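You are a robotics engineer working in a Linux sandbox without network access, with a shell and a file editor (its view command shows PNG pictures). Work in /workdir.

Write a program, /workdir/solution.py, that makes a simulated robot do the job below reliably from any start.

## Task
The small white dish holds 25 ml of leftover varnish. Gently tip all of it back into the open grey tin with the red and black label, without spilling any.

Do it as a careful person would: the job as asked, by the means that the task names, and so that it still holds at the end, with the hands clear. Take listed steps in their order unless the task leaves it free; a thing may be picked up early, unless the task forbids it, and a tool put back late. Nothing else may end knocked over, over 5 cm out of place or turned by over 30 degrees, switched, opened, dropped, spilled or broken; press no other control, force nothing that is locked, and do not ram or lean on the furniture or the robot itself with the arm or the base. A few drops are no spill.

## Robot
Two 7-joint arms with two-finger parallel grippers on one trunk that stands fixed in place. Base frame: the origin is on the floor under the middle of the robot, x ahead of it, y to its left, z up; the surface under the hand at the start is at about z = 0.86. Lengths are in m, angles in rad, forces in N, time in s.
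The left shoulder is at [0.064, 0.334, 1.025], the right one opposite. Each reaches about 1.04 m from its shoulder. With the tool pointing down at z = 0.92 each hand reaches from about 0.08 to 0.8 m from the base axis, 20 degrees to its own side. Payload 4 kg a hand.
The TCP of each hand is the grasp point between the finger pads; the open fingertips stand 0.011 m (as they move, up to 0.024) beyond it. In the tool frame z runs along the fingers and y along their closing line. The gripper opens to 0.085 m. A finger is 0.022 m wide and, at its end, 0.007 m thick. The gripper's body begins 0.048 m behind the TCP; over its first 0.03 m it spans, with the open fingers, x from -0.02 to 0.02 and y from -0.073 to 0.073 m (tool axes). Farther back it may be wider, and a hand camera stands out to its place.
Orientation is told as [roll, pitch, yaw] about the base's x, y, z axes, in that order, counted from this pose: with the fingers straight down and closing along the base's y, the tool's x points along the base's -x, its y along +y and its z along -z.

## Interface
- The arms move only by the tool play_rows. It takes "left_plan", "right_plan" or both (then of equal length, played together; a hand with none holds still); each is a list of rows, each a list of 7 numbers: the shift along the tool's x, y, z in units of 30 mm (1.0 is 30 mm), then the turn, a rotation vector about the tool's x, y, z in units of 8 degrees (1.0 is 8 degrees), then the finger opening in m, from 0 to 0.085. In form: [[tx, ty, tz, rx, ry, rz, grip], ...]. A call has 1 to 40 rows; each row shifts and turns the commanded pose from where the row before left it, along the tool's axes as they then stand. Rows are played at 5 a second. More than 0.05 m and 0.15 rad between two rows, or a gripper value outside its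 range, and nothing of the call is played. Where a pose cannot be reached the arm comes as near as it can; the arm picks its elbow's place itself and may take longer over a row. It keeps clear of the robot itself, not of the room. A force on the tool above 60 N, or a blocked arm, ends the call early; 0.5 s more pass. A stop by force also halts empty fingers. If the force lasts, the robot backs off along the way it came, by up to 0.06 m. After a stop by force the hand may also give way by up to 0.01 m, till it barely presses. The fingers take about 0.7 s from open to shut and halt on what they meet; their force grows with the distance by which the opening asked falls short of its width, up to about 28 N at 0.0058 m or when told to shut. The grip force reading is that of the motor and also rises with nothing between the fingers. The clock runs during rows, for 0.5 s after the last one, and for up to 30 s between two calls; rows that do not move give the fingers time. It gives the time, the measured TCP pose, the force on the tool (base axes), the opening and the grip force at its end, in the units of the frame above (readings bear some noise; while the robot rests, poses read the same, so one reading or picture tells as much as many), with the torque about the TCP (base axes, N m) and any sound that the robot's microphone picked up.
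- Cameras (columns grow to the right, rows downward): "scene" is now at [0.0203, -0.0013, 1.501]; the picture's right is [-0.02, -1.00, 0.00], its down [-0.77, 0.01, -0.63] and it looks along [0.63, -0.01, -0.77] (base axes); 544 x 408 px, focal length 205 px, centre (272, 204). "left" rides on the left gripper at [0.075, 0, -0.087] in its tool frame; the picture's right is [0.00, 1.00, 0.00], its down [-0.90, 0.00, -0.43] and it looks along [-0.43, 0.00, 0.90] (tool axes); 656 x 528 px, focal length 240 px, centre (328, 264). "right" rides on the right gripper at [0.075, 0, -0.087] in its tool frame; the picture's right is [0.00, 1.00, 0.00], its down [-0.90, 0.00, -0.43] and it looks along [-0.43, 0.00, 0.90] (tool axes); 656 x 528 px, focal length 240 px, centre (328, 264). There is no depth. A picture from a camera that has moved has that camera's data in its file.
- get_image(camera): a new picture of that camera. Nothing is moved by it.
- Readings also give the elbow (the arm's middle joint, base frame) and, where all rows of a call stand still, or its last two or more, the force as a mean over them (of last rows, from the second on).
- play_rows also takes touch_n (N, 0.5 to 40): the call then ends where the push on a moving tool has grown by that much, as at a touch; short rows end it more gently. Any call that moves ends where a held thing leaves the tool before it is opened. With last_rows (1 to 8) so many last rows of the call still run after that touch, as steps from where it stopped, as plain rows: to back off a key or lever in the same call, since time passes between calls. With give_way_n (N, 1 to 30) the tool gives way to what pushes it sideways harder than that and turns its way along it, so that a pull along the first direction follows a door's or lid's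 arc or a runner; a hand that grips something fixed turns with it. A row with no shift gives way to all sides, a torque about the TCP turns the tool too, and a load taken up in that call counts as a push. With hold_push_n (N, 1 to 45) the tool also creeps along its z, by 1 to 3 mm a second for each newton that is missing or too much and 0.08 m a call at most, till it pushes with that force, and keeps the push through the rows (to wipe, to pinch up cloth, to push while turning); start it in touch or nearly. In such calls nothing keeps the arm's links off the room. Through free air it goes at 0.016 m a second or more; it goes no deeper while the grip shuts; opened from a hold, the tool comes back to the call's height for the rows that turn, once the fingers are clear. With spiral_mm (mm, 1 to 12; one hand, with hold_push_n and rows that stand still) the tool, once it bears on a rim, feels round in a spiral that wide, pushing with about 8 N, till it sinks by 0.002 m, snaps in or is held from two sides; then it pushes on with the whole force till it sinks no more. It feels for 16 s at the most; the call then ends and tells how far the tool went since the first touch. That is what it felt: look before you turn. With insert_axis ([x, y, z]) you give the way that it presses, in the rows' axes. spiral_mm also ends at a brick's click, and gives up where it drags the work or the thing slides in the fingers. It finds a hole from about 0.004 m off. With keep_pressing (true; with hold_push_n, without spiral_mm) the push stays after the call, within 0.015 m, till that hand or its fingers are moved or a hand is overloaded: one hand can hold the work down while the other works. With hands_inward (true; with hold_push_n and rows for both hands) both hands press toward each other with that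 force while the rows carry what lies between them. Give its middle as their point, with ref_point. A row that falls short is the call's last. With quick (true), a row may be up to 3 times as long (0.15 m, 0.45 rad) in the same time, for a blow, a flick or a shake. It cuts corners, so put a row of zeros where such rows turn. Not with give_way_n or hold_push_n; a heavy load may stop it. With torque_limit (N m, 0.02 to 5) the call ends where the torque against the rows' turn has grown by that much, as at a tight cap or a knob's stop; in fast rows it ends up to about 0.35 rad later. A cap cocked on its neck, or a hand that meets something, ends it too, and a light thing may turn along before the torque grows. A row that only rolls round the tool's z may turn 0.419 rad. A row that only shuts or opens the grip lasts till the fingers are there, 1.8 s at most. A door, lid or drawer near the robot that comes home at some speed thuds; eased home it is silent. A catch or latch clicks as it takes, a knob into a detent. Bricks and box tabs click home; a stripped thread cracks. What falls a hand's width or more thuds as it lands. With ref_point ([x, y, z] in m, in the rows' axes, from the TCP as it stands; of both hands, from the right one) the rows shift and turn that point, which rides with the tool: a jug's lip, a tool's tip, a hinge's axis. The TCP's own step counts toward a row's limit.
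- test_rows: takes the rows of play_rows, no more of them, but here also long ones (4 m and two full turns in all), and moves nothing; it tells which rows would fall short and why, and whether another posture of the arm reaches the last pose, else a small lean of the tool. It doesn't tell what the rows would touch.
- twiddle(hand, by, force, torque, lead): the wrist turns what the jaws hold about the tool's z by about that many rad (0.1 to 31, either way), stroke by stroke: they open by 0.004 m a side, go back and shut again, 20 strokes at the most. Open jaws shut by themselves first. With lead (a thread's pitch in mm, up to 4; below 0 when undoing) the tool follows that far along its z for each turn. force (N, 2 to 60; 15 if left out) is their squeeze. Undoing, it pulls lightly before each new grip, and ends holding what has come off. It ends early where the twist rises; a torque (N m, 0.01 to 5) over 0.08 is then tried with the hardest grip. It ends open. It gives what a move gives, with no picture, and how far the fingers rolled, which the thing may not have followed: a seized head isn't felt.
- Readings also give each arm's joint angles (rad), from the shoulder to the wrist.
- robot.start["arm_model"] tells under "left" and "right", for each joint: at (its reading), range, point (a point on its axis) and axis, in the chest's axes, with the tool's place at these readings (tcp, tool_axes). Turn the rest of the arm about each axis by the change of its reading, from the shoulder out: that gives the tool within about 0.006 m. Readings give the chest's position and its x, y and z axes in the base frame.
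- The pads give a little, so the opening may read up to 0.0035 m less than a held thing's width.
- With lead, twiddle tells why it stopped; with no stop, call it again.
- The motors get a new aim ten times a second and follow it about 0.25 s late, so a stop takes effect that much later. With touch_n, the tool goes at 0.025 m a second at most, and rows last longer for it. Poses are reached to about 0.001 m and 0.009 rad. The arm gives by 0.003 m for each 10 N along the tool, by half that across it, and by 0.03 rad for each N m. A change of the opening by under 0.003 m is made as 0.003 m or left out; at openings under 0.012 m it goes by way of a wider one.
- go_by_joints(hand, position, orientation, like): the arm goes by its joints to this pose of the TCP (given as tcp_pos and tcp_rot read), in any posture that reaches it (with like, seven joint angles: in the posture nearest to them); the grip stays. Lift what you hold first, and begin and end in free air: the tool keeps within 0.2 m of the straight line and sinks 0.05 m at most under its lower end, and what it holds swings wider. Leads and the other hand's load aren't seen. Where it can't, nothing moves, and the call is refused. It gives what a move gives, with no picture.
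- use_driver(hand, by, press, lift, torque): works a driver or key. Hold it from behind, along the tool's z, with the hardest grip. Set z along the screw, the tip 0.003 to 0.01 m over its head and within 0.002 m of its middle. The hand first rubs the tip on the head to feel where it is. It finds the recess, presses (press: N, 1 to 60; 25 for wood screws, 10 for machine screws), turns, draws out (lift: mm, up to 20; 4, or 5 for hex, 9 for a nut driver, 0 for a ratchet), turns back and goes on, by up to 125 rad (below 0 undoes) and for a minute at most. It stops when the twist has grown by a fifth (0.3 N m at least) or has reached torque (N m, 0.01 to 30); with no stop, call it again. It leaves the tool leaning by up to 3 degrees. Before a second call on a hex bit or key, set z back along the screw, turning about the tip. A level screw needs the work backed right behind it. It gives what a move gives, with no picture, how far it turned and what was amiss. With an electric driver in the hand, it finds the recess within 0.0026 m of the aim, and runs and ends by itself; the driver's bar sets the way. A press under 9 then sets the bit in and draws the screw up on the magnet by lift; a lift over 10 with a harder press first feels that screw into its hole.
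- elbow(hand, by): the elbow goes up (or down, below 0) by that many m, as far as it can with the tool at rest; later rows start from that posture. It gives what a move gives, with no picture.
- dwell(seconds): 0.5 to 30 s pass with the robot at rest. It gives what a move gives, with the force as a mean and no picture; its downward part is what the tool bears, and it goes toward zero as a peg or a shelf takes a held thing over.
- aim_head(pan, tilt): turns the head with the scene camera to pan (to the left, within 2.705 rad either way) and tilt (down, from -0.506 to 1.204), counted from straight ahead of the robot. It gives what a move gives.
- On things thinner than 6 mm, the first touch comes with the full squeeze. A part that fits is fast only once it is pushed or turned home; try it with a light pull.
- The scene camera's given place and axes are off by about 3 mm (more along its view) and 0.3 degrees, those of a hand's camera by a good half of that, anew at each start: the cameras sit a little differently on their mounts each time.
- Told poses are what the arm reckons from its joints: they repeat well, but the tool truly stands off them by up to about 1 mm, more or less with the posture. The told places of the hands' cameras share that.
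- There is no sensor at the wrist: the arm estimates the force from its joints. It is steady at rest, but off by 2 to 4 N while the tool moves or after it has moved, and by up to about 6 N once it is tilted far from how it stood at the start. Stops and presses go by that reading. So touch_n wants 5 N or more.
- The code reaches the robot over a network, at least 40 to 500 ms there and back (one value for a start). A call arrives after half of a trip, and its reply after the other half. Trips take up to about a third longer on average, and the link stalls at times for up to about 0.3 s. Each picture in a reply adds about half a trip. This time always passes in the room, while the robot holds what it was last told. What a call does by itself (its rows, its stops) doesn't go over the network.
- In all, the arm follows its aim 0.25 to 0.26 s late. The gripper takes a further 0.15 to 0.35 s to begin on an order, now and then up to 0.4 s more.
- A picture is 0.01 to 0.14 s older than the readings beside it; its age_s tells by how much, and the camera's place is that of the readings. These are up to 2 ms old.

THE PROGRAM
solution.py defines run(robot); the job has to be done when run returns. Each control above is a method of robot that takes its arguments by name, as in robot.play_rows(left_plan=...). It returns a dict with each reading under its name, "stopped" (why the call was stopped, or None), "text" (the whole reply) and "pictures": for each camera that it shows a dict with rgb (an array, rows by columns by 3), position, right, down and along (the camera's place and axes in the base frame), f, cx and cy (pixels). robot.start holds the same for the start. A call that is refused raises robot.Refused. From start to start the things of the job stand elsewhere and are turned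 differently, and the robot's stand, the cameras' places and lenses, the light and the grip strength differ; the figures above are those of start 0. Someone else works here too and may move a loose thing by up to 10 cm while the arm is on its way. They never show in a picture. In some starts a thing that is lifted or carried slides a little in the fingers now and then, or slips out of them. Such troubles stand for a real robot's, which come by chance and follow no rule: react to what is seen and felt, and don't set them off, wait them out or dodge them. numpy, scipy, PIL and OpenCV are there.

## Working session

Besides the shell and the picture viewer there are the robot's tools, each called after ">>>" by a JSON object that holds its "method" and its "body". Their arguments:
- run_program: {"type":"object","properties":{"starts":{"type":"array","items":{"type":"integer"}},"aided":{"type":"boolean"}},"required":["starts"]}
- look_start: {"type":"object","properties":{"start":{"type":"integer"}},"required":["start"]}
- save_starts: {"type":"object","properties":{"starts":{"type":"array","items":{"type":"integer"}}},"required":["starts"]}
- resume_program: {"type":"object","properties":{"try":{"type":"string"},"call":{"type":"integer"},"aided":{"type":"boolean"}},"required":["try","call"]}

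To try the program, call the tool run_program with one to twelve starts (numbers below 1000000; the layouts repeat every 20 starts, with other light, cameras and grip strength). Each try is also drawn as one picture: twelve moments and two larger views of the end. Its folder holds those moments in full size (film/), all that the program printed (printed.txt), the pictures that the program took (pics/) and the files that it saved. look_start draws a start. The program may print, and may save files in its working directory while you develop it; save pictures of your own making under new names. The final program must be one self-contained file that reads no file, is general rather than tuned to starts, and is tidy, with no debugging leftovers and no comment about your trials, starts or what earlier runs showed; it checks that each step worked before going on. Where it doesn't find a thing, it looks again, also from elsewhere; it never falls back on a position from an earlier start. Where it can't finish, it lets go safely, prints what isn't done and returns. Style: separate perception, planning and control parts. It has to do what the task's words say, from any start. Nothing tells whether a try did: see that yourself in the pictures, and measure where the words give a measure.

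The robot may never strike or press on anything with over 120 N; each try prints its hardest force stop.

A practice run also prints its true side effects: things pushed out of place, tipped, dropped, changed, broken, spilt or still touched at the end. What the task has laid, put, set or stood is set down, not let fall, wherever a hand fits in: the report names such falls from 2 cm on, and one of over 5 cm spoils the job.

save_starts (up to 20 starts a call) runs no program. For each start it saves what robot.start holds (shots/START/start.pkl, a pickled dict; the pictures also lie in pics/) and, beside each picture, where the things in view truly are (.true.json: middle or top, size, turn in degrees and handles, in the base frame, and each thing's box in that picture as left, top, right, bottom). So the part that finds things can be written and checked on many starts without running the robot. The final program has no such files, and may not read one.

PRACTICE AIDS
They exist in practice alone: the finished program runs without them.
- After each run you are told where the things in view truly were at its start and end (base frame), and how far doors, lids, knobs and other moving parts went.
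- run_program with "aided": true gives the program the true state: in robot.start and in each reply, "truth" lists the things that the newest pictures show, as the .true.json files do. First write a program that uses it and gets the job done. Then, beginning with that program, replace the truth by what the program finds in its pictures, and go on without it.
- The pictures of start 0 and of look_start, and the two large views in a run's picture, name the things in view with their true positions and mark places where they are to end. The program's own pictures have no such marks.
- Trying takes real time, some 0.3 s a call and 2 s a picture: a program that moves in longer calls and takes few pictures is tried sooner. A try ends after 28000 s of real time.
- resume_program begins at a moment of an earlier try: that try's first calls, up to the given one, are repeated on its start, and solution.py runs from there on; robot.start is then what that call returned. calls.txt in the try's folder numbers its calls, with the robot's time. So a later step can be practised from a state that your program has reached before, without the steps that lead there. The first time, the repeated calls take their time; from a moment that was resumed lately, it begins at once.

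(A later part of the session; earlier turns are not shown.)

>>> {"method": "run_program", "body": {"starts": [1200,2301,3402,4503,5604,6705,7806,8907,10008,11109]}}

```text
start 1200: the program ran to its end; ended at 118 s after 49 calls; force stops 0; side effects: none; picture: runs/026_start1200/film.png
truly, at the start (base frame, m): glue dish middle [0.499, -0.11, 0.881], turned 115.0 degrees; polyurethane tin middle [0.357, -0.171, 0.926], turned -137.0 degrees; sander switch middle [0.307, -0.08, 0.999], slid to -0.004 (shut -0.004, open 0.004); speed dial middle [0.238, 0.003, 1.012], turned to 100.0 degrees (shut 0.0, open 200.0); beer caddy middle [0.392, 0.206, 0.942], turned 32.0 degrees; clamp trigger middle [0.401, -0.413, 0.948], turned to -0.0 degrees (shut 0.0, open 22.0); clamp trigger middle [0.313, -0.429, 0.942], turned to -0.0 degrees (shut 0.0, open 22.0); green-jawed bar clamp middle [0.345, -0.456, 0.904], turned 70.0 degrees; block plane middle [0.3, -0.347, 0.926], turned 33.0 degrees; clamp release lever middle [0.435, -0.407, 0.948], turned to -0.0 degrees (shut 0.0, open 14.0); clamp release lever middle [0.346, -0.432, 0.931], turned to -0.0 degrees (shut 0.0, open 14.0); sliding jaw middle [0.439, -0.444, 0.953], slid to -0.0 (shut -0.04, open 0.15); cardboard box lid middle [0.307, -0.35, 0.904], turned to -0.0 degrees (shut 0.0, open 150.0); black-jawed bar clamp middle [0.4, -0.433, 0.915], turned 60.0 degrees; orbital sander middle [0.255, -0.019, 0.951], turned 128.0 degrees; sliding jaw middle [0.337, -0.468, 0.927], slid to -0.0 (shut -0.05, open 0.14)
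truly, at the end (base frame, m): glue dish middle [0.499, -0.111, 0.881], turned 115.0 degrees; polyurethane tin middle [0.357, -0.171, 0.926], turned -137.0 degrees; sander switch middle [0.307, -0.08, 0.999], slid to -0.004 (shut -0.004, open 0.004); black-jawed bar clamp middle [0.491, -0.381, 0.945], turned 79.0 degrees; green-jawed bar clamp middle [0.554, -0.359, 0.913], turned 68.0 degrees; wood shaving middle [0.418, -0.075, 0.871], turned 120.0 degrees; black-jawed bar clamp middle [0.502, -0.359, 0.895], turned 79.0 degrees; mains adapter middle [0.632, -0.147, 0.88], turned 82.0 degrees; wood shaving middle [0.519, 0.003, 0.869], turned -130.0 degrees; speed dial middle [0.238, 0.003, 1.012], turned to 100.0 degrees (shut 0.0, open 200.0); bottle cap middle [0.706, 0.401, 1.09], turned -23.0 degrees; wood shaving middle [0.553, 0.002, 0.871], turned 175.0 degrees; wood glue bottle middle [0.447, 0.522, 0.974], turned 28.0 degrees; orbital sander middle [0.255, -0.019, 0.951], turned 128.0 degrees; bottle cap middle [0.717, 0.335, 1.09], turned -70.0 degrees; black-jawed bar clamp middle [0.4, -0.433, 0.915], turned 60.0 degrees
truly, parts that move: sander switch slides from -4 (shut) to 4 (open) mm: -4 at the start, -4 to -4 on the way, -4 at the end; speed dial turns from 0 (shut) to 200 (open) degrees: 100 at the start, 100 to 100 on the way, 100 at the end; clamp trigger turns from 0 (shut) to 22 (open) degrees: -0 at the start, -0 to -0 on the way, -0 at the end; clamp trigger turns from 0 (shut) to 22 (open) degrees: -0 at the start, -0 to -0 on the way, -0 at the end; clamp release lever turns from 0 (shut) to 14 (open) degrees: -0 at the start, -0 to -0 on the way, -0 at the end; clamp release lever turns from 0 (shut) to 14 (open) degrees: -0 at the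 start, -0 to -0 on the way, -0 at the end; sliding jaw slides from -40 (shut) to 150 (open) mm: -0 at the start, -0 to -0 on the way, 0 at the end; cardboard box lid turns from 0 (shut) to 150 (open) degrees: -0 at the start, -0 to -0 on the way, -0 at the end
Done: the varnish is in the tin and the dish stands in its place.

start 2301: the program ran to its end; ended at 119 s after 61 calls; force stops 0; side effects: none; picture: runs/026_start2301/film.png
truly, at the start (base frame, m): glue dish middle [0.543, -0.018, 0.881], turned 0.0 degrees; polyurethane tin middle [0.357, -0.121, 0.926], turned -137.0 degrees; speed dial middle [0.238, 0.053, 1.012], turned to 100.0 degrees (shut 0.0, open 200.0); sander switch middle [0.307, -0.03, 0.999], slid to -0.004 (shut -0.004, open 0.004); clamp trigger middle [0.401, -0.363, 0.948], turned to -0.0 degrees (shut 0.0, open 22.0); clamp release lever middle [0.435, -0.357, 0.948], turned to -0.0 degrees (shut 0.0, open 14.0); green-jawed bar clamp middle [0.345, -0.406, 0.904], turned 70.0 degrees; sliding jaw middle [0.439, -0.394, 0.953], slid to -0.0 (shut -0.04, open 0.15); black-jawed bar clamp middle [0.4, -0.383, 0.915], turned 60.0 degrees; clamp trigger middle [0.313, -0.379, 0.942], turned to -0.0 degrees (shut 0.0, open 22.0); clamp trigger middle [0.46, -0.323, 0.925], turned to -0.0 degrees (shut 0.0, open 22.0); clamp release lever middle [0.346, -0.382, 0.931], turned to -0.0 degrees (shut 0.0, open 14.0); block plane middle [0.3, -0.297, 0.926], turned 33.0 degrees; black-jawed bar clamp middle [0.49, -0.331, 0.945], turned 79.0 degrees; cardboard box lid middle [0.307, -0.3, 0.904], turned to -0.0 degrees (shut 0.0, open 150.0); orbital sander middle [0.255, 0.031, 0.951], turned 128.0 degrees
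truly, at the end (base frame, m): glue dish middle [0.543, -0.018, 0.881], turned 0.0 degrees; polyurethane tin middle [0.357, -0.121, 0.926], turned -137.0 degrees; sander switch middle [0.307, -0.03, 0.999], slid to -0.004 (shut -0.004, open 0.004); wood shaving middle [0.553, 0.052, 0.871], turned 175.0 degrees; mains adapter middle [0.632, -0.097, 0.88], turned 82.0 degrees; black-jawed bar clamp middle [0.491, -0.331, 0.945], turned 79.0 degrees; green-jawed bar clamp middle [0.554, -0.309, 0.913], turned 68.0 degrees; wood shaving middle [0.418, -0.025, 0.871], turned 120.0 degrees; bottle cap middle [0.706, 0.451, 1.09], turned -23.0 degrees; bottle cap middle [0.717, 0.385, 1.09], turned -70.0 degrees; black-jawed bar clamp middle [0.502, -0.309, 0.895], turned 79.0 degrees; beer caddy middle [0.392, 0.256, 0.942], turned 32.0 degrees; spring clamp handle middle [0.63, -0.161, 0.869], turned to -0.0 degrees (shut 0.0, open 34.0); barrel plug middle [0.697, -0.054, 0.864], turned 100.0 degrees; speed dial middle [0.238, 0.053, 1.012], turned to 100.0 degrees (shut 0.0, open 200.0); wood glue bottle middle [0.447, 0.572, 0.974], turned 28.0 degrees
truly, parts that move: speed dial turns from 0 (shut) to 200 (open) degrees: 100 at the start, 100 to 100 on the way, 100 at the end; sander switch slides from -4 (shut) to 4 (open) mm: -4 at the start, -4 to -4 on the way, -4 at the end; clamp trigger turns from 0 (shut) to 22 (open) degrees: -0 at the start, -0 to -0 on the way, -0 at the end; clamp release lever turns from 0 (shut) to 14 (open) degrees: -0 at the start, -0 to -0 on the way, -0 at the end; sliding jaw slides from -40 (shut) to 150 (open) mm: -0 at the start, -0 to -0 on the way, 0 at the end; clamp trigger turns from 0 (shut) to 22 (open) degrees: -0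 at the start, -0 to -0 on the way, -0 at the end; clamp trigger turns from 0 (shut) to 22 (open) degrees: -0 at the start, -0 to -0 on the way, -0 at the end; clamp release lever turns from 0 (shut) to 14 (open) degrees: -0 at the start, -0 to -0 on the way, -0 at the end
Done: the varnish is in the tin and the dish stands in its place.

start 3402: the program ran to its end; ended at 123 s after 49 calls; force stops 0; side effects: none; picture: runs/026_start3402/film.png
truly, at the start (base frame, m): glue dish middle [0.505, -0.015, 0.881], turned -79.0 degrees; polyurethane tin middle [0.357, -0.121, 0.926], turned -137.0 degrees; speed dial middle [0.238, 0.053, 1.012], turned to 100.0 degrees (shut 0.0, open 200.0); sander switch middle [0.307, -0.029, 0.999], slid to -0.004 (shut -0.004, open 0.004); clamp trigger middle [0.401, -0.363, 0.948], turned to -0.0 degrees (shut 0.0, open 22.0); clamp release lever middle [0.435, -0.356, 0.948], turned to -0.0 degrees (shut 0.0, open 14.0); green-jawed bar clamp middle [0.345, -0.406, 0.904], turned 70.0 degrees; beer caddy middle [0.392, 0.256, 0.942], turned 32.0 degrees; black-jawed bar clamp middle [0.4, -0.383, 0.915], turned 60.0 degrees; sliding jaw middle [0.439, -0.393, 0.953], slid to -0.0 (shut -0.04, open 0.15); black-jawed bar clamp middle [0.491, -0.331, 0.945], turned 79.0 degrees; orbital sander middle [0.255, 0.031, 0.951], turned 128.0 degrees; clamp trigger middle [0.46, -0.323, 0.925], turned to -0.0 degrees (shut 0.0, open 22.0); clamp trigger middle [0.313, -0.379, 0.942], turned to -0.0 degrees (shut 0.0, open 22.0); block plane middle [0.3, -0.297, 0.926], turned 33.0 degrees; clamp release lever middle [0.346, -0.382, 0.931], turned to -0.0 degrees (shut 0.0, open 14.0)
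truly, at the end (base frame, m): glue dish middle [0.505, -0.015, 0.881], turned -78.0 degrees; polyurethane tin middle [0.357, -0.121, 0.926], turned -137.0 degrees; sander switch middle [0.307, -0.029, 0.999], slid to -0.004 (shut -0.004, open 0.004); wood shaving middle [0.553, 0.052, 0.871], turned 175.0 degrees; wood shaving middle [0.418, -0.024, 0.871], turned 120.0 degrees; black-jawed bar clamp middle [0.491, -0.331, 0.945], turned 79.0 degrees; speed dial middle [0.238, 0.053, 1.012], turned to 100.0 degrees (shut 0.0, open 200.0); mains adapter middle [0.632, -0.097, 0.88], turned 82.0 degrees; green-jawed bar clamp middle [0.554, -0.309, 0.913], turned 68.0 degrees; orbital sander middle [0.255, 0.031, 0.951], turned 128.0 degrees; bottle cap middle [0.706, 0.452, 1.09], turned -23.0 degrees; bottle cap middle [0.717, 0.385, 1.09], turned -70.0 degrees; black-jawed bar clamp middle [0.502, -0.308, 0.895], turned 79.0 degrees; beer caddy middle [0.392, 0.256, 0.942], turned 32.0 degrees; plywood work board middle [0.424, 0.1, 0.863], turned 90.0 degrees; wood glue bottle middle [0.447, 0.572, 0.974], turned 28.0 degrees
truly, parts that move: speed dial turns from 0 (shut) to 200 (open) degrees: 100 at the start, 100 to 100 on the way, 100 at the end; sander switch slides from -4 (shut) to 4 (open) mm: -4 at the start, -4 to -4 on the way, -4 at the end; clamp trigger turns from 0 (shut) to 22 (open) degrees: -0 at the start, -0 to -0 on the way, -0 at the end; clamp release lever turns from 0 (shut) to 14 (open) degrees: -0 at the start, -0 to -0 on the way, -0 at the end; sliding jaw slides from -40 (shut) to 150 (open) mm: -0 at the start, -0 to -0 on the way, 0 at the end; clamp trigger turns from 0 (shut) to 22 (open) degrees: -0 at the start, -0 to -0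 on the way, -0 at the end; clamp trigger turns from 0 (shut) to 22 (open) degrees: -0 at the start, -0 to -0 on the way, -0 at the end; clamp release lever turns from 0 (shut) to 14 (open) degrees: -0 at the start, -0 to -0 on the way, -0 at the end
Done: the varnish is in the tin and the dish stands in its place.

start 4503: the program ran to its end; ended at 125 s after 49 calls; force stops 0; side effects: none; picture: runs/026_start4503/film.png
truly, at the start (base frame, m): glue dish middle [0.503, -0.131, 0.881], turned 35.0 degrees; polyurethane tin middle [0.357, -0.171, 0.926], turned -137.0 degrees; speed dial middle [0.238, 0.003, 1.012], turned to 100.0 degrees (shut 0.0, open 200.0); sander switch middle [0.307, -0.079, 0.999], slid to -0.004 (shut -0.004, open 0.004); clamp trigger middle [0.401, -0.413, 0.948], turned to -0.0 degrees (shut 0.0, open 22.0); green-jawed bar clamp middle [0.345, -0.456, 0.904], turned 70.0 degrees; clamp trigger middle [0.313, -0.429, 0.942], turned to -0.0 degrees (shut 0.0, open 22.0); block plane middle [0.3, -0.347, 0.926], turned 33.0 degrees; beer caddy middle [0.392, 0.206, 0.942], turned 32.0 degrees; clamp release lever middle [0.435, -0.406, 0.948], turned to -0.0 degrees (shut 0.0, open 14.0); clamp release lever middle [0.346, -0.432, 0.931], turned to -0.0 degrees (shut 0.0, open 14.0); orbital sander middle [0.255, -0.019, 0.951], turned 128.0 degrees; sliding jaw middle [0.439, -0.443, 0.953], slid to -0.0 (shut -0.04, open 0.15); cardboard box lid middle [0.307, -0.35, 0.904], turned to -0.0 degrees (shut 0.0, open 150.0); black-jawed bar clamp middle [0.4, -0.433, 0.915], turned 60.0 degrees; clamp trigger middle [0.46, -0.373, 0.925], turned to -0.0 degrees (shut 0.0, open 22.0)
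truly, at the end (base frame, m): glue dish middle [0.504, -0.13, 0.881], turned 26.0 degrees; polyurethane tin middle [0.357, -0.171, 0.926], turned -137.0 degrees; sander switch middle [0.307, -0.079, 0.999], slid to -0.004 (shut -0.004, open 0.004); black-jawed bar clamp middle [0.491, -0.381, 0.945], turned 79.0 degrees; green-jawed bar clamp middle [0.554, -0.359, 0.913], turned 68.0 degrees; black-jawed bar clamp middle [0.502, -0.358, 0.895], turned 79.0 degrees; mains adapter middle [0.632, -0.147, 0.88], turned 82.0 degrees; wood shaving middle [0.418, -0.074, 0.871], turned 120.0 degrees; black-jawed bar clamp middle [0.4, -0.433, 0.915], turned 60.0 degrees; bottle cap middle [0.706, 0.402, 1.09], turned -23.0 degrees; wood glue bottle middle [0.447, 0.522, 0.974], turned 28.0 degrees; wood shaving middle [0.553, 0.002, 0.871], turned 175.0 degrees; spring clamp handle middle [0.63, -0.211, 0.869], turned to -0.0 degrees (shut 0.0, open 34.0); bottle cap middle [0.717, 0.335, 1.09], turned -70.0 degrees; speed dial middle [0.238, 0.003, 1.012], turned to 100.0 degrees (shut 0.0, open 200.0); orbital sander middle [0.255, -0.019, 0.951], turned 128.0 degrees
truly, parts that move: speed dial turns from 0 (shut) to 200 (open) degrees: 100 at the start, 100 to 100 on the way, 100 at the end; sander switch slides from -4 (shut) to 4 (open) mm: -4 at the start, -4 to -4 on the way, -4 at the end; clamp trigger turns from 0 (shut) to 22 (open) degrees: -0 at the start, -0 to -0 on the way, -0 at the end; clamp trigger turns from 0 (shut) to 22 (open) degrees: -0 at the start, -0 to -0 on the way, -0 at the end; clamp release lever turns from 0 (shut) to 14 (open) degrees: -0 at the start, -0 to -0 on the way, -0 at the end; clamp release lever turns from 0 (shut)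 to 14 (open) degrees: -0 at the start, -0 to -0 on the way, -0 at the end; sliding jaw slides from -40 (shut) to 150 (open) mm: -0 at the start, -0 to -0 on the way, 0 at the end; cardboard box lid turns from 0 (shut) to 150 (open) degrees: -0 at the start, -0 to -0 on the way, -0 at the end
Done: the varnish is in the tin and the dish stands in its place.

start 5604: the program ran to its end; ended at 122 s after 49 calls; force stops 0; side effects: none; picture: runs/026_start5604/film.png
truly, at the start (base frame, m): glue dish middle [0.562, -0.019, 0.881], turned 113.0 degrees; polyurethane tin middle [0.407, -0.121, 0.926], turned -137.0 degrees; speed dial middle [0.288, 0.053, 1.012], turned to 100.0 degrees (shut 0.0, open 200.0); sander switch middle [0.357, -0.03, 0.999], slid to -0.004 (shut -0.004, open 0.004); orbital sander middle [0.305, 0.031, 0.951], turned 128.0 degrees; block plane middle [0.35, -0.297, 0.926], turned 33.0 degrees; beer caddy middle [0.442, 0.256, 0.942], turned 32.0 degrees; dust box middle [0.259, 0.09, 0.912], turned 128.0 degrees; green-jawed bar clamp middle [0.395, -0.406, 0.904], turned 70.0 degrees; cardboard box lid middle [0.357, -0.3, 0.904], turned to -0.0 degrees (shut 0.0, open 150.0); clamp trigger middle [0.363, -0.379, 0.942], turned to -0.0 degrees (shut 0.0, open 22.0); clamp trigger middle [0.451, -0.363, 0.948], turned to -0.0 degrees (shut 0.0, open 22.0); clamp release lever middle [0.396, -0.382, 0.931], turned to -0.0 degrees (shut 0.0, open 14.0); black-jawed bar clamp middle [0.45, -0.383, 0.915], turned 60.0 degrees; sanding pad middle [0.325, 0.005, 0.872], turned to 0.0 degrees (shut 0.0, open 360.0); clamp release lever middle [0.485, -0.357, 0.948], turned to -0.0 degrees (shut 0.0, open 14.0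)
truly, at the end (base frame, m): glue dish middle [0.561, -0.019, 0.881], turned 114.0 degrees; polyurethane tin middle [0.407, -0.121, 0.926], turned -137.0 degrees; glue cap middle [0.497, 0.572, 1.097], turned 28.0 degrees; sander switch middle [0.357, -0.03, 0.999], slid to -0.004 (shut -0.004, open 0.004); wood shaving middle [0.569, 0.053, 0.869], turned -130.0 degrees; wood shaving middle [0.603, 0.052, 0.871], turned 175.0 degrees; black-jawed bar clamp middle [0.541, -0.331, 0.945], turned 79.0 degrees; wood shaving middle [0.468, -0.025, 0.871], turned 120.0 degrees; mains adapter middle [0.682, -0.097, 0.88], turned 82.0 degrees; green-jawed bar clamp middle [0.604, -0.309, 0.913], turned 68.0 degrees; speed dial middle [0.288, 0.053, 1.012], turned to 100.0 degrees (shut 0.0, open 200.0); orbital sander middle [0.305, 0.031, 0.951], turned 128.0 degrees; black-jawed bar clamp middle [0.552, -0.309, 0.895], turned 79.0 degrees; beer caddy middle [0.442, 0.256, 0.942], turned 32.0 degrees; plywood work board middle [0.474, 0.1, 0.863], turned 90.0 degrees; spring clamp handle middle [0.68, -0.161, 0.869], turned to -0.0 degrees (shut 0.0, open 34.0)
truly, parts that move: speed dial turns from 0 (shut) to 200 (open) degrees: 100 at the start, 100 to 100 on the way, 100 at the end; sander switch slides from -4 (shut) to 4 (open) mm: -4 at the start, -4 to -4 on the way, -4 at the end; cardboard box lid turns from 0 (shut) to 150 (open) degrees: -0 at the start, -0 to -0 on the way, -0 at the end; clamp trigger turns from 0 (shut) to 22 (open) degrees: -0 at the start, -0 to -0 on the way, -0 at the end; clamp trigger turns from 0 (shut) to 22 (open) degrees: -0 at the start, -0 to -0 on the way, -0 at the end; clamp release lever turns from 0 (shut) to 14 (open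) degrees: -0 at the start, -0 to -0 on the way, -0 at the end; sanding pad turns from 0 (shut) to 360 (open) degrees: 0 at the start, 0 to 0 on the way, 0 at the end; clamp release lever turns from 0 (shut) to 14 (open) degrees: -0 at the start, -0 to -0 on the way, -0 at the end
Done: the varnish is in the tin and the dish stands in its place.

start 6705: the program ran to its end; ended at 114 s after 51 calls; force stops 0; side effects: none; picture: runs/026_start6705/film.png
truly, at the start (base frame, m): glue dish middle [0.491, -0.013, 0.881], turned 67.0 degrees; polyurethane tin middle [0.357, -0.121, 0.926], turned -137.0 degrees; speed dial middle [0.238, 0.053, 1.012], turned to 100.0 degrees (shut 0.0, open 200.0); sander switch middle [0.307, -0.03, 0.999], slid to -0.004 (shut -0.004, open 0.004); clamp trigger middle [0.401, -0.363, 0.948], turned to -0.0 degrees (shut 0.0, open 22.0); clamp release lever middle [0.435, -0.357, 0.948], turned to -0.0 degrees (shut 0.0, open 14.0); green-jawed bar clamp middle [0.345, -0.406, 0.904], turned 70.0 degrees; orbital sander middle [0.255, 0.031, 0.951], turned 128.0 degrees; black-jawed bar clamp middle [0.4, -0.383, 0.915], turned 60.0 degrees; sliding jaw middle [0.439, -0.394, 0.953], slid to -0.0 (shut -0.04, open 0.15); clamp trigger middle [0.313, -0.379, 0.942], turned to -0.0 degrees (shut 0.0, open 22.0); clamp trigger middle [0.46, -0.323, 0.925], turned to -0.0 degrees (shut 0.0, open 22.0); black-jawed bar clamp middle [0.49, -0.331, 0.945], turned 79.0 degrees; block plane middle [0.3, -0.297, 0.926], turned 33.0 degrees; clamp release lever middle [0.346, -0.382, 0.931], turned to -0.0 degrees (shut 0.0, open 14.0); beer caddy middle [0.392, 0.256, 0.942], turned 32.0 degrees
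truly, at the end (base frame, m): glue dish middle [0.492, -0.012, 0.881], turned 75.0 degrees; polyurethane tin middle [0.357, -0.121, 0.926], turned -137.0 degrees; sander switch middle [0.307, -0.03, 0.999], slid to -0.004 (shut -0.004, open 0.004); speed dial middle [0.238, 0.053, 1.012], turned to 100.0 degrees (shut 0.0, open 200.0); wood shaving middle [0.418, -0.025, 0.871], turned 120.0 degrees; wood shaving middle [0.553, 0.052, 0.871], turned 175.0 degrees; black-jawed bar clamp middle [0.491, -0.331, 0.945], turned 79.0 degrees; orbital sander middle [0.255, 0.031, 0.951], turned 128.0 degrees; mains adapter middle [0.632, -0.097, 0.88], turned 82.0 degrees; green-jawed bar clamp middle [0.554, -0.309, 0.913], turned 68.0 degrees; bottle cap middle [0.706, 0.451, 1.09], turned -23.0 degrees; bottle cap middle [0.717, 0.385, 1.09], turned -70.0 degrees; beer caddy middle [0.392, 0.256, 0.942], turned 32.0 degrees; black-jawed bar clamp middle [0.502, -0.309, 0.895], turned 79.0 degrees; plywood work board middle [0.424, 0.1, 0.863], turned 90.0 degrees; wood glue bottle middle [0.447, 0.572, 0.974], turned 28.0 degrees
truly, parts that move: speed dial turns from 0 (shut) to 200 (open) degrees: 100 at the start, 100 to 100 on the way, 100 at the end; sander switch slides from -4 (shut) to 4 (open) mm: -4 at the start, -4 to -4 on the way, -4 at the end; clamp trigger turns from 0 (shut) to 22 (open) degrees: -0 at the start, -0 to -0 on the way, -0 at the end; clamp release lever turns from 0 (shut) to 14 (open) degrees: -0 at the start, -0 to -0 on the way, -0 at the end; sliding jaw slides from -40 (shut) to 150 (open) mm: -0 at the start, -0 to -0 on the way, 0 at the end; clamp trigger turns from 0 (shut) to 22 (open) degrees: -0 at the start, -0 to -0 on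 the way, -0 at the end; clamp trigger turns from 0 (shut) to 22 (open) degrees: -0 at the start, -0 to -0 on the way, -0 at the end; clamp release lever turns from 0 (shut) to 14 (open) degrees: -0 at the start, -0 to -0 on the way, -0 at the end
Done: the varnish is in the tin and the dish stands in its place.

start 7806: the program ran to its end; ended at 133 s after 49 calls; force stops 0; side effects: none; picture: runs/026_start7806/film.png
truly, at the start (base frame, m): glue dish middle [0.483, -0.012, 0.881], turned 2.0 degrees; polyurethane tin middle [0.357, -0.121, 0.926], turned -137.0 degrees; speed dial middle [0.238, 0.053, 1.012], turned to 100.0 degrees (shut 0.0, open 200.0); sander switch middle [0.307, -0.029, 0.999], slid to -0.004 (shut -0.004, open 0.004); beer caddy middle [0.392, 0.256, 0.942], turned 32.0 degrees; orbital sander middle [0.255, 0.031, 0.951], turned 128.0 degrees; block plane middle [0.3, -0.297, 0.926], turned 33.0 degrees; green-jawed bar clamp middle [0.345, -0.406, 0.904], turned 70.0 degrees; clamp trigger middle [0.313, -0.379, 0.942], turned to -0.0 degrees (shut 0.0, open 22.0); clamp trigger middle [0.401, -0.363, 0.948], turned to -0.0 degrees (shut 0.0, open 22.0); cardboard box lid middle [0.307, -0.3, 0.904], turned to -0.0 degrees (shut 0.0, open 150.0); clamp release lever middle [0.435, -0.356, 0.948], turned to -0.0 degrees (shut 0.0, open 14.0); dust box middle [0.209, 0.09, 0.912], turned 128.0 degrees; black-jawed bar clamp middle [0.4, -0.383, 0.915], turned 60.0 degrees; clamp release lever middle [0.346, -0.382, 0.931], turned to -0.0 degrees (shut 0.0, open 14.0); sliding jaw middle [0.439, -0.393, 0.953], slid to -0.0 (shut -0.04, open 0.15)
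truly, at the end (base frame, m): glue dish middle [0.483, -0.009, 0.881], turned 4.0 degrees; polyurethane tin middle [0.357, -0.121, 0.926], turned -137.0 degrees; sander switch middle [0.307, -0.029, 0.999], slid to -0.004 (shut -0.004, open 0.004); speed dial middle [0.238, 0.053, 1.012], turned to 100.0 degrees (shut 0.0, open 200.0); wood shaving middle [0.418, -0.024, 0.871], turned 120.0 degrees; orbital sander middle [0.255, 0.031, 0.951], turned 128.0 degrees; wood shaving middle [0.553, 0.052, 0.871], turned 175.0 degrees; black-jawed bar clamp middle [0.491, -0.331, 0.945], turned 79.0 degrees; mains adapter middle [0.632, -0.097, 0.88], turned 82.0 degrees; bottle cap middle [0.706, 0.452, 1.09], turned -23.0 degrees; bottle cap middle [0.717, 0.385, 1.09], turned -70.0 degrees; beer caddy middle [0.392, 0.256, 0.942], turned 32.0 degrees; green-jawed bar clamp middle [0.554, -0.309, 0.913], turned 68.0 degrees; plywood work board middle [0.424, 0.1, 0.863], turned 90.0 degrees; black-jawed bar clamp middle [0.502, -0.308, 0.895], turned 79.0 degrees; wood glue bottle middle [0.447, 0.572, 0.974], turned 28.0 degrees
truly, parts that move: speed dial turns from 0 (shut) to 200 (open) degrees: 100 at the start, 100 to 100 on the way, 100 at the end; sander switch slides from -4 (shut) to 4 (open) mm: -4 at the start, -4 to -4 on the way, -4 at the end; clamp trigger turns from 0 (shut) to 22 (open) degrees: -0 at the start, -0 to -0 on the way, -0 at the end; clamp trigger turns from 0 (shut) to 22 (open) degrees: -0 at the start, -0 to -0 on the way, -0 at the end; cardboard box lid turns from 0 (shut) to 150 (open) degrees: -0 at the start, -0 to -0 on the way, -0 at the end; clamp release lever turns from 0 (shut) to 14 (open) degrees: -0 at the start, -0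 to -0 on the way, -0 at the end; clamp release lever turns from 0 (shut) to 14 (open) degrees: -0 at the start, -0 to -0 on the way, -0 at the end; sliding jaw slides from -40 (shut) to 150 (open) mm: -0 at the start, -0 to -0 on the way, -0 at the end
Done: the varnish is in the tin and the dish stands in its place.

start 8907: the program ran to its end; ended at 127 s after 49 calls; force stops 0; side effects: none; picture: runs/026_start8907/film.png
truly, at the start (base frame, m): glue dish middle [0.515, -0.025, 0.881], turned -13.0 degrees; polyurethane tin middle [0.357, -0.121, 0.926], turned -137.0 degrees; sander switch middle [0.307, -0.029, 0.999], slid to -0.004 (shut -0.004, open 0.004); speed dial middle [0.238, 0.053, 1.012], turned to 100.0 degrees (shut 0.0, open 200.0); orbital sander middle [0.255, 0.031, 0.951], turned 128.0 degrees; green-jawed bar clamp middle [0.345, -0.406, 0.904], turned 70.0 degrees; block plane middle [0.3, -0.297, 0.926], turned 33.0 degrees; beer caddy middle [0.392, 0.256, 0.942], turned 32.0 degrees; clamp trigger middle [0.401, -0.363, 0.948], turned to -0.0 degrees (shut 0.0, open 22.0); cardboard box lid middle [0.307, -0.3, 0.904], turned to -0.0 degrees (shut 0.0, open 150.0); black-jawed bar clamp middle [0.4, -0.383, 0.915], turned 60.0 degrees; clamp trigger middle [0.313, -0.379, 0.942], turned to -0.0 degrees (shut 0.0, open 22.0); clamp release lever middle [0.435, -0.356, 0.948], turned to -0.0 degrees (shut 0.0, open 14.0); black-jawed bar clamp middle [0.491, -0.331, 0.945], turned 79.0 degrees; clamp release lever middle [0.346, -0.382, 0.931], turned to -0.0 degrees (shut 0.0, open 14.0); claw hammer middle [0.346, -0.249, 0.872], turned 4.0 degrees
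truly, at the end (base frame, m): glue dish middle [0.514, -0.025, 0.881], turned -14.0 degrees; polyurethane tin middle [0.357, -0.121, 0.926], turned -137.0 degrees; sander switch middle [0.307, -0.029, 0.999], slid to -0.004 (shut -0.004, open 0.004); black-jawed bar clamp middle [0.491, -0.331, 0.945], turned 79.0 degrees; wood shaving middle [0.553, 0.052, 0.871], turned 175.0 degrees; mains adapter middle [0.632, -0.097, 0.88], turned 82.0 degrees; wood shaving middle [0.418, -0.024, 0.871], turned 120.0 degrees; green-jawed bar clamp middle [0.554, -0.309, 0.913], turned 68.0 degrees; speed dial middle [0.238, 0.053, 1.012], turned to 100.0 degrees (shut 0.0, open 200.0); black-jawed bar clamp middle [0.502, -0.308, 0.895], turned 79.0 degrees; orbital sander middle [0.255, 0.031, 0.951], turned 128.0 degrees; beer caddy middle [0.392, 0.256, 0.942], turned 32.0 degrees; spring clamp handle middle [0.63, -0.161, 0.869], turned to -0.0 degrees (shut 0.0, open 34.0); plywood work board middle [0.424, 0.1, 0.863], turned 90.0 degrees; wood glue bottle middle [0.447, 0.572, 0.974], turned 28.0 degrees; barrel plug middle [0.697, -0.054, 0.864], turned 100.0 degrees
truly, parts that move: sander switch slides from -4 (shut) to 4 (open) mm: -4 at the start, -4 to -4 on the way, -4 at the end; speed dial turns from 0 (shut) to 200 (open) degrees: 100 at the start, 100 to 100 on the way, 100 at the end; clamp trigger turns from 0 (shut) to 22 (open) degrees: -0 at the start, -0 to -0 on the way, -0 at the end; cardboard box lid turns from 0 (shut) to 150 (open) degrees: -0 at the start, -0 to -0 on the way, -0 at the end; clamp trigger turns from 0 (shut) to 22 (open) degrees: -0 at the start, -0 to -0 on the way, -0 at the end; clamp release lever turns from 0 (shut) to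 14 (open) degrees: -0 at the start, -0 to -0 on the way, -0 at the end; clamp release lever turns from 0 (shut) to 14 (open) degrees: -0 at the start, -0 to -0 on the way, -0 at the end; clamp trigger turns from 0 (shut) to 22 (open) degrees: -0 at the start, -0 to -0 on the way, -0 at the end
Done: the varnish is in the tin and the dish stands in its place.

start 10008: the program ran to its end; ended at 118 s after 57 calls; force stops 0; side effects: none; picture: runs/026_start10008/film.png
truly, at the start (base frame, m): glue dish middle [0.551, -0.033, 0.881], turned 170.0 degrees; polyurethane tin middle [0.407, -0.121, 0.926], turned -137.0 degrees; speed dial middle [0.288, 0.053, 1.012], turned to 100.0 degrees (shut 0.0, open 200.0); sander switch middle [0.357, -0.03, 0.999], slid to -0.004 (shut -0.004, open 0.004); orbital sander middle [0.305, 0.031, 0.951], turned 128.0 degrees; beer caddy middle [0.442, 0.256, 0.942], turned 32.0 degrees; dust box middle [0.259, 0.09, 0.912], turned 128.0 degrees; block plane middle [0.35, -0.297, 0.926], turned 33.0 degrees; green-jawed bar clamp middle [0.395, -0.406, 0.904], turned 70.0 degrees; cardboard box lid middle [0.357, -0.3, 0.904], turned to -0.0 degrees (shut 0.0, open 150.0); clamp trigger middle [0.363, -0.379, 0.942], turned to -0.0 degrees (shut 0.0, open 22.0); clamp trigger middle [0.451, -0.363, 0.948], turned to -0.0 degrees (shut 0.0, open 22.0); black-jawed bar clamp middle [0.45, -0.383, 0.915], turned 60.0 degrees; sanding pad middle [0.325, 0.005, 0.872], turned to 0.0 degrees (shut 0.0, open 360.0); claw hammer middle [0.396, -0.249, 0.872], turned 4.0 degrees; black-jawed bar clamp middle [0.54, -0.331, 0.945], turned 79.0 degrees
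truly, at the end (base frame, m): glue dish middle [0.551, -0.033, 0.881], turned 171.0 degrees; polyurethane tin middle [0.407, -0.121, 0.926], turned -137.0 degrees; glue cap middle [0.497, 0.572, 1.097], turned 28.0 degrees; sander switch middle [0.357, -0.03, 0.999], slid to -0.004 (shut -0.004, open 0.004); black-jawed bar clamp middle [0.541, -0.331, 0.945], turned 79.0 degrees; wood shaving middle [0.468, -0.025, 0.871], turned 120.0 degrees; wood shaving middle [0.569, 0.053, 0.869], turned -130.0 degrees; wood shaving middle [0.603, 0.052, 0.871], turned 175.0 degrees; green-jawed bar clamp middle [0.604, -0.309, 0.913], turned 68.0 degrees; speed dial middle [0.288, 0.053, 1.012], turned to 100.0 degrees (shut 0.0, open 200.0); mains adapter middle [0.682, -0.097, 0.88], turned 82.0 degrees; orbital sander middle [0.305, 0.031, 0.951], turned 128.0 degrees; black-jawed bar clamp middle [0.552, -0.309, 0.895], turned 79.0 degrees; beer caddy middle [0.442, 0.256, 0.942], turned 32.0 degrees; plywood work board middle [0.474, 0.1, 0.863], turned 90.0 degrees; spring clamp handle middle [0.68, -0.161, 0.869], turned to -0.0 degrees (shut 0.0, open 34.0)
truly, parts that move: speed dial turns from 0 (shut) to 200 (open) degrees: 100 at the start, 100 to 100 on the way, 100 at the end; sander switch slides from -4 (shut) to 4 (open) mm: -4 at the start, -4 to -4 on the way, -4 at the end; cardboard box lid turns from 0 (shut) to 150 (open) degrees: -0 at the start, -0 to -0 on the way, -0 at the end; clamp trigger turns from 0 (shut) to 22 (open) degrees: -0 at the start, -0 to -0 on the way, -0 at the end; clamp trigger turns from 0 (shut) to 22 (open) degrees: -0 at the start, -0 to -0 on the way, -0 at the end; sanding pad turns from 0 (shut) to 360 (open) degrees: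 0 at the start, 0 to 0 on the way, 0 at the end; clamp release lever turns from 0 (shut) to 14 (open) degrees: -0 at the start, -0 to -0 on the way, -0 at the end; clamp release lever turns from 0 (shut) to 14 (open) degrees: -0 at the start, -0 to -0 on the way, -0 at the end
Done: the varnish is in the tin and the dish stands in its place.

start 11109: the program ran to its end; ended at 127 s after 51 calls; force stops 0; side effects: none; picture: runs/026_start11109/film.png
truly, at the start (base frame, m): glue dish middle [0.53, -0.075, 0.881], turned 150.0 degrees; polyurethane tin middle [0.357, -0.121, 0.926], turned -137.0 degrees; speed dial middle [0.238, 0.053, 1.012], turned to 100.0 degrees (shut 0.0, open 200.0); sander switch middle [0.307, -0.029, 0.999], slid to -0.004 (shut -0.004, open 0.004); clamp trigger middle [0.401, -0.363, 0.948], turned to -0.0 degrees (shut 0.0, open 22.0); clamp release lever middle [0.435, -0.356, 0.948], turned to -0.0 degrees (shut 0.0, open 14.0); green-jawed bar clamp middle [0.345, -0.406, 0.904], turned 70.0 degrees; orbital sander middle [0.255, 0.031, 0.951], turned 128.0 degrees; black-jawed bar clamp middle [0.4, -0.383, 0.915], turned 60.0 degrees; sliding jaw middle [0.439, -0.393, 0.953], slid to -0.0 (shut -0.04, open 0.15); clamp trigger middle [0.313, -0.379, 0.942], turned to -0.0 degrees (shut 0.0, open 22.0); clamp trigger middle [0.46, -0.323, 0.925], turned to -0.0 degrees (shut 0.0, open 22.0); clamp release lever middle [0.346, -0.382, 0.931], turned to -0.0 degrees (shut 0.0, open 14.0); block plane middle [0.3, -0.297, 0.926], turned 33.0 degrees; black-jawed bar clamp middle [0.491, -0.331, 0.945], turned 79.0 degrees; beer caddy middle [0.392, 0.256, 0.942], turned 32.0 degrees
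truly, at the end (base frame, m): glue dish middle [0.529, -0.074, 0.881], turned 153.0 degrees; polyurethane tin middle [0.357, -0.121, 0.926], turned -137.0 degrees; black-jawed bar clamp middle [0.491, -0.331, 0.945], turned 79.0 degrees; sander switch middle [0.307, -0.029, 0.999], slid to -0.004 (shut -0.004, open 0.004); green-jawed bar clamp middle [0.554, -0.309, 0.913], turned 68.0 degrees; black-jawed bar clamp middle [0.502, -0.308, 0.895], turned 79.0 degrees; mains adapter middle [0.632, -0.097, 0.88], turned 82.0 degrees; wood shaving middle [0.418, -0.024, 0.871], turned 120.0 degrees; wood shaving middle [0.553, 0.052, 0.871], turned 175.0 degrees; wood shaving middle [0.519, 0.054, 0.869], turned -130.0 degrees; spring clamp handle middle [0.63, -0.161, 0.869], turned to -0.0 degrees (shut 0.0, open 34.0); black-jawed bar clamp middle [0.4, -0.383, 0.915], turned 60.0 degrees; adapter lead middle [0.661, -0.205, 0.886]; spring clamp middle [0.648, -0.183, 0.869], turned -145.0 degrees; beer caddy middle [0.392, 0.256, 0.942], turned 32.0 degrees; barrel plug middle [0.697, -0.054, 0.864], turned 100.0 degrees
truly, parts that move: speed dial turns from 0 (shut) to 200 (open) degrees: 100 at the start, 100 to 100 on the way, 100 at the end; sander switch slides from -4 (shut) to 4 (open) mm: -4 at the start, -4 to -4 on the way, -4 at the end; clamp trigger turns from 0 (shut) to 22 (open) degrees: -0 at the start, -0 to -0 on the way, -0 at the end; clamp release lever turns from 0 (shut) to 14 (open) degrees: -0 at the start, -0 to -0 on the way, -0 at the end; sliding jaw slides from -40 (shut) to 150 (open) mm: -0 at the start, -0 to -0 on the way, 0 at the end; clamp trigger turns from 0 (shut) to 22 (open) degrees: -0 at the start, -0 to -0 on the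 way, -0 at the end; clamp trigger turns from 0 (shut) to 22 (open) degrees: -0 at the start, -0 to -0 on the way, -0 at the end; clamp release lever turns from 0 (shut) to 14 (open) degrees: -0 at the start, -0 to -0 on the way, -0 at the end
Done: the varnish is in the tin and the dish stands in its place.
```

```bash
cd /workdir && ls runs/026_start1200 runs/026_start1200/pics | head -50; cat > dev/sheet.py <<'EOF'
import sys,glob,numpy as np,cv2
from PIL import Image
cols=[]
for d in sorted(glob.glob(f'runs/{sys.argv[1]}_*'),key=lambda x:int(x.split('start')[1])):
    fs=sorted(glob.glob(d+'/pics/*_right.png'))[-3:]
    ims=[]
    for k,f in enumerate(fs):
        im=np.array(Image.open(f).convert('RGB'))
        im=im[170:430,198:458] if k<2 else im[130:490,148:508]
        ims.append(cv2.resize(im,(230,230),interpolation=cv2.INTER_AREA))
    cv2.putText(ims[0],d.split('start')[1],(3,16),0,0.6,(0,255,0),2)
    cols.append(np.hstack(ims))
while len(cols)%2: cols.append(cols[0]*0)
Image.fromarray(np.vstack([np.hstack(cols[i:i+2]) for i in range(0,len(cols),2)])).save('pics/a.png')
EOF
python3 dev/sheet.py 026
```

```text
runs/026_start1200:
calls.txt
film
film.png
pics
printed.txt
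solution.py

runs/026_start1200/pics:
000_left.json
000_left.png
000_right.json
000_right.png
000_scene.json
000_scene.png
005_right.json
005_right.png
007_right.json
007_right.png
010_right.json
010_right.png
012_right.json
012_right.png
014_right.json
014_right.png
017_right.json
017_right.png
019_right.json
019_right.png
021_right.json
021_right.png
024_right.json
024_right.png
028_right.json
028_right.png
031_right.json
031_right.png
033_right.json
033_right.png
037_right.json
037_right.png
040_right.json
040_right.png
045_right.json
045_right.png
053_right.json
053_right.png
064_right.json
064_right.png
```

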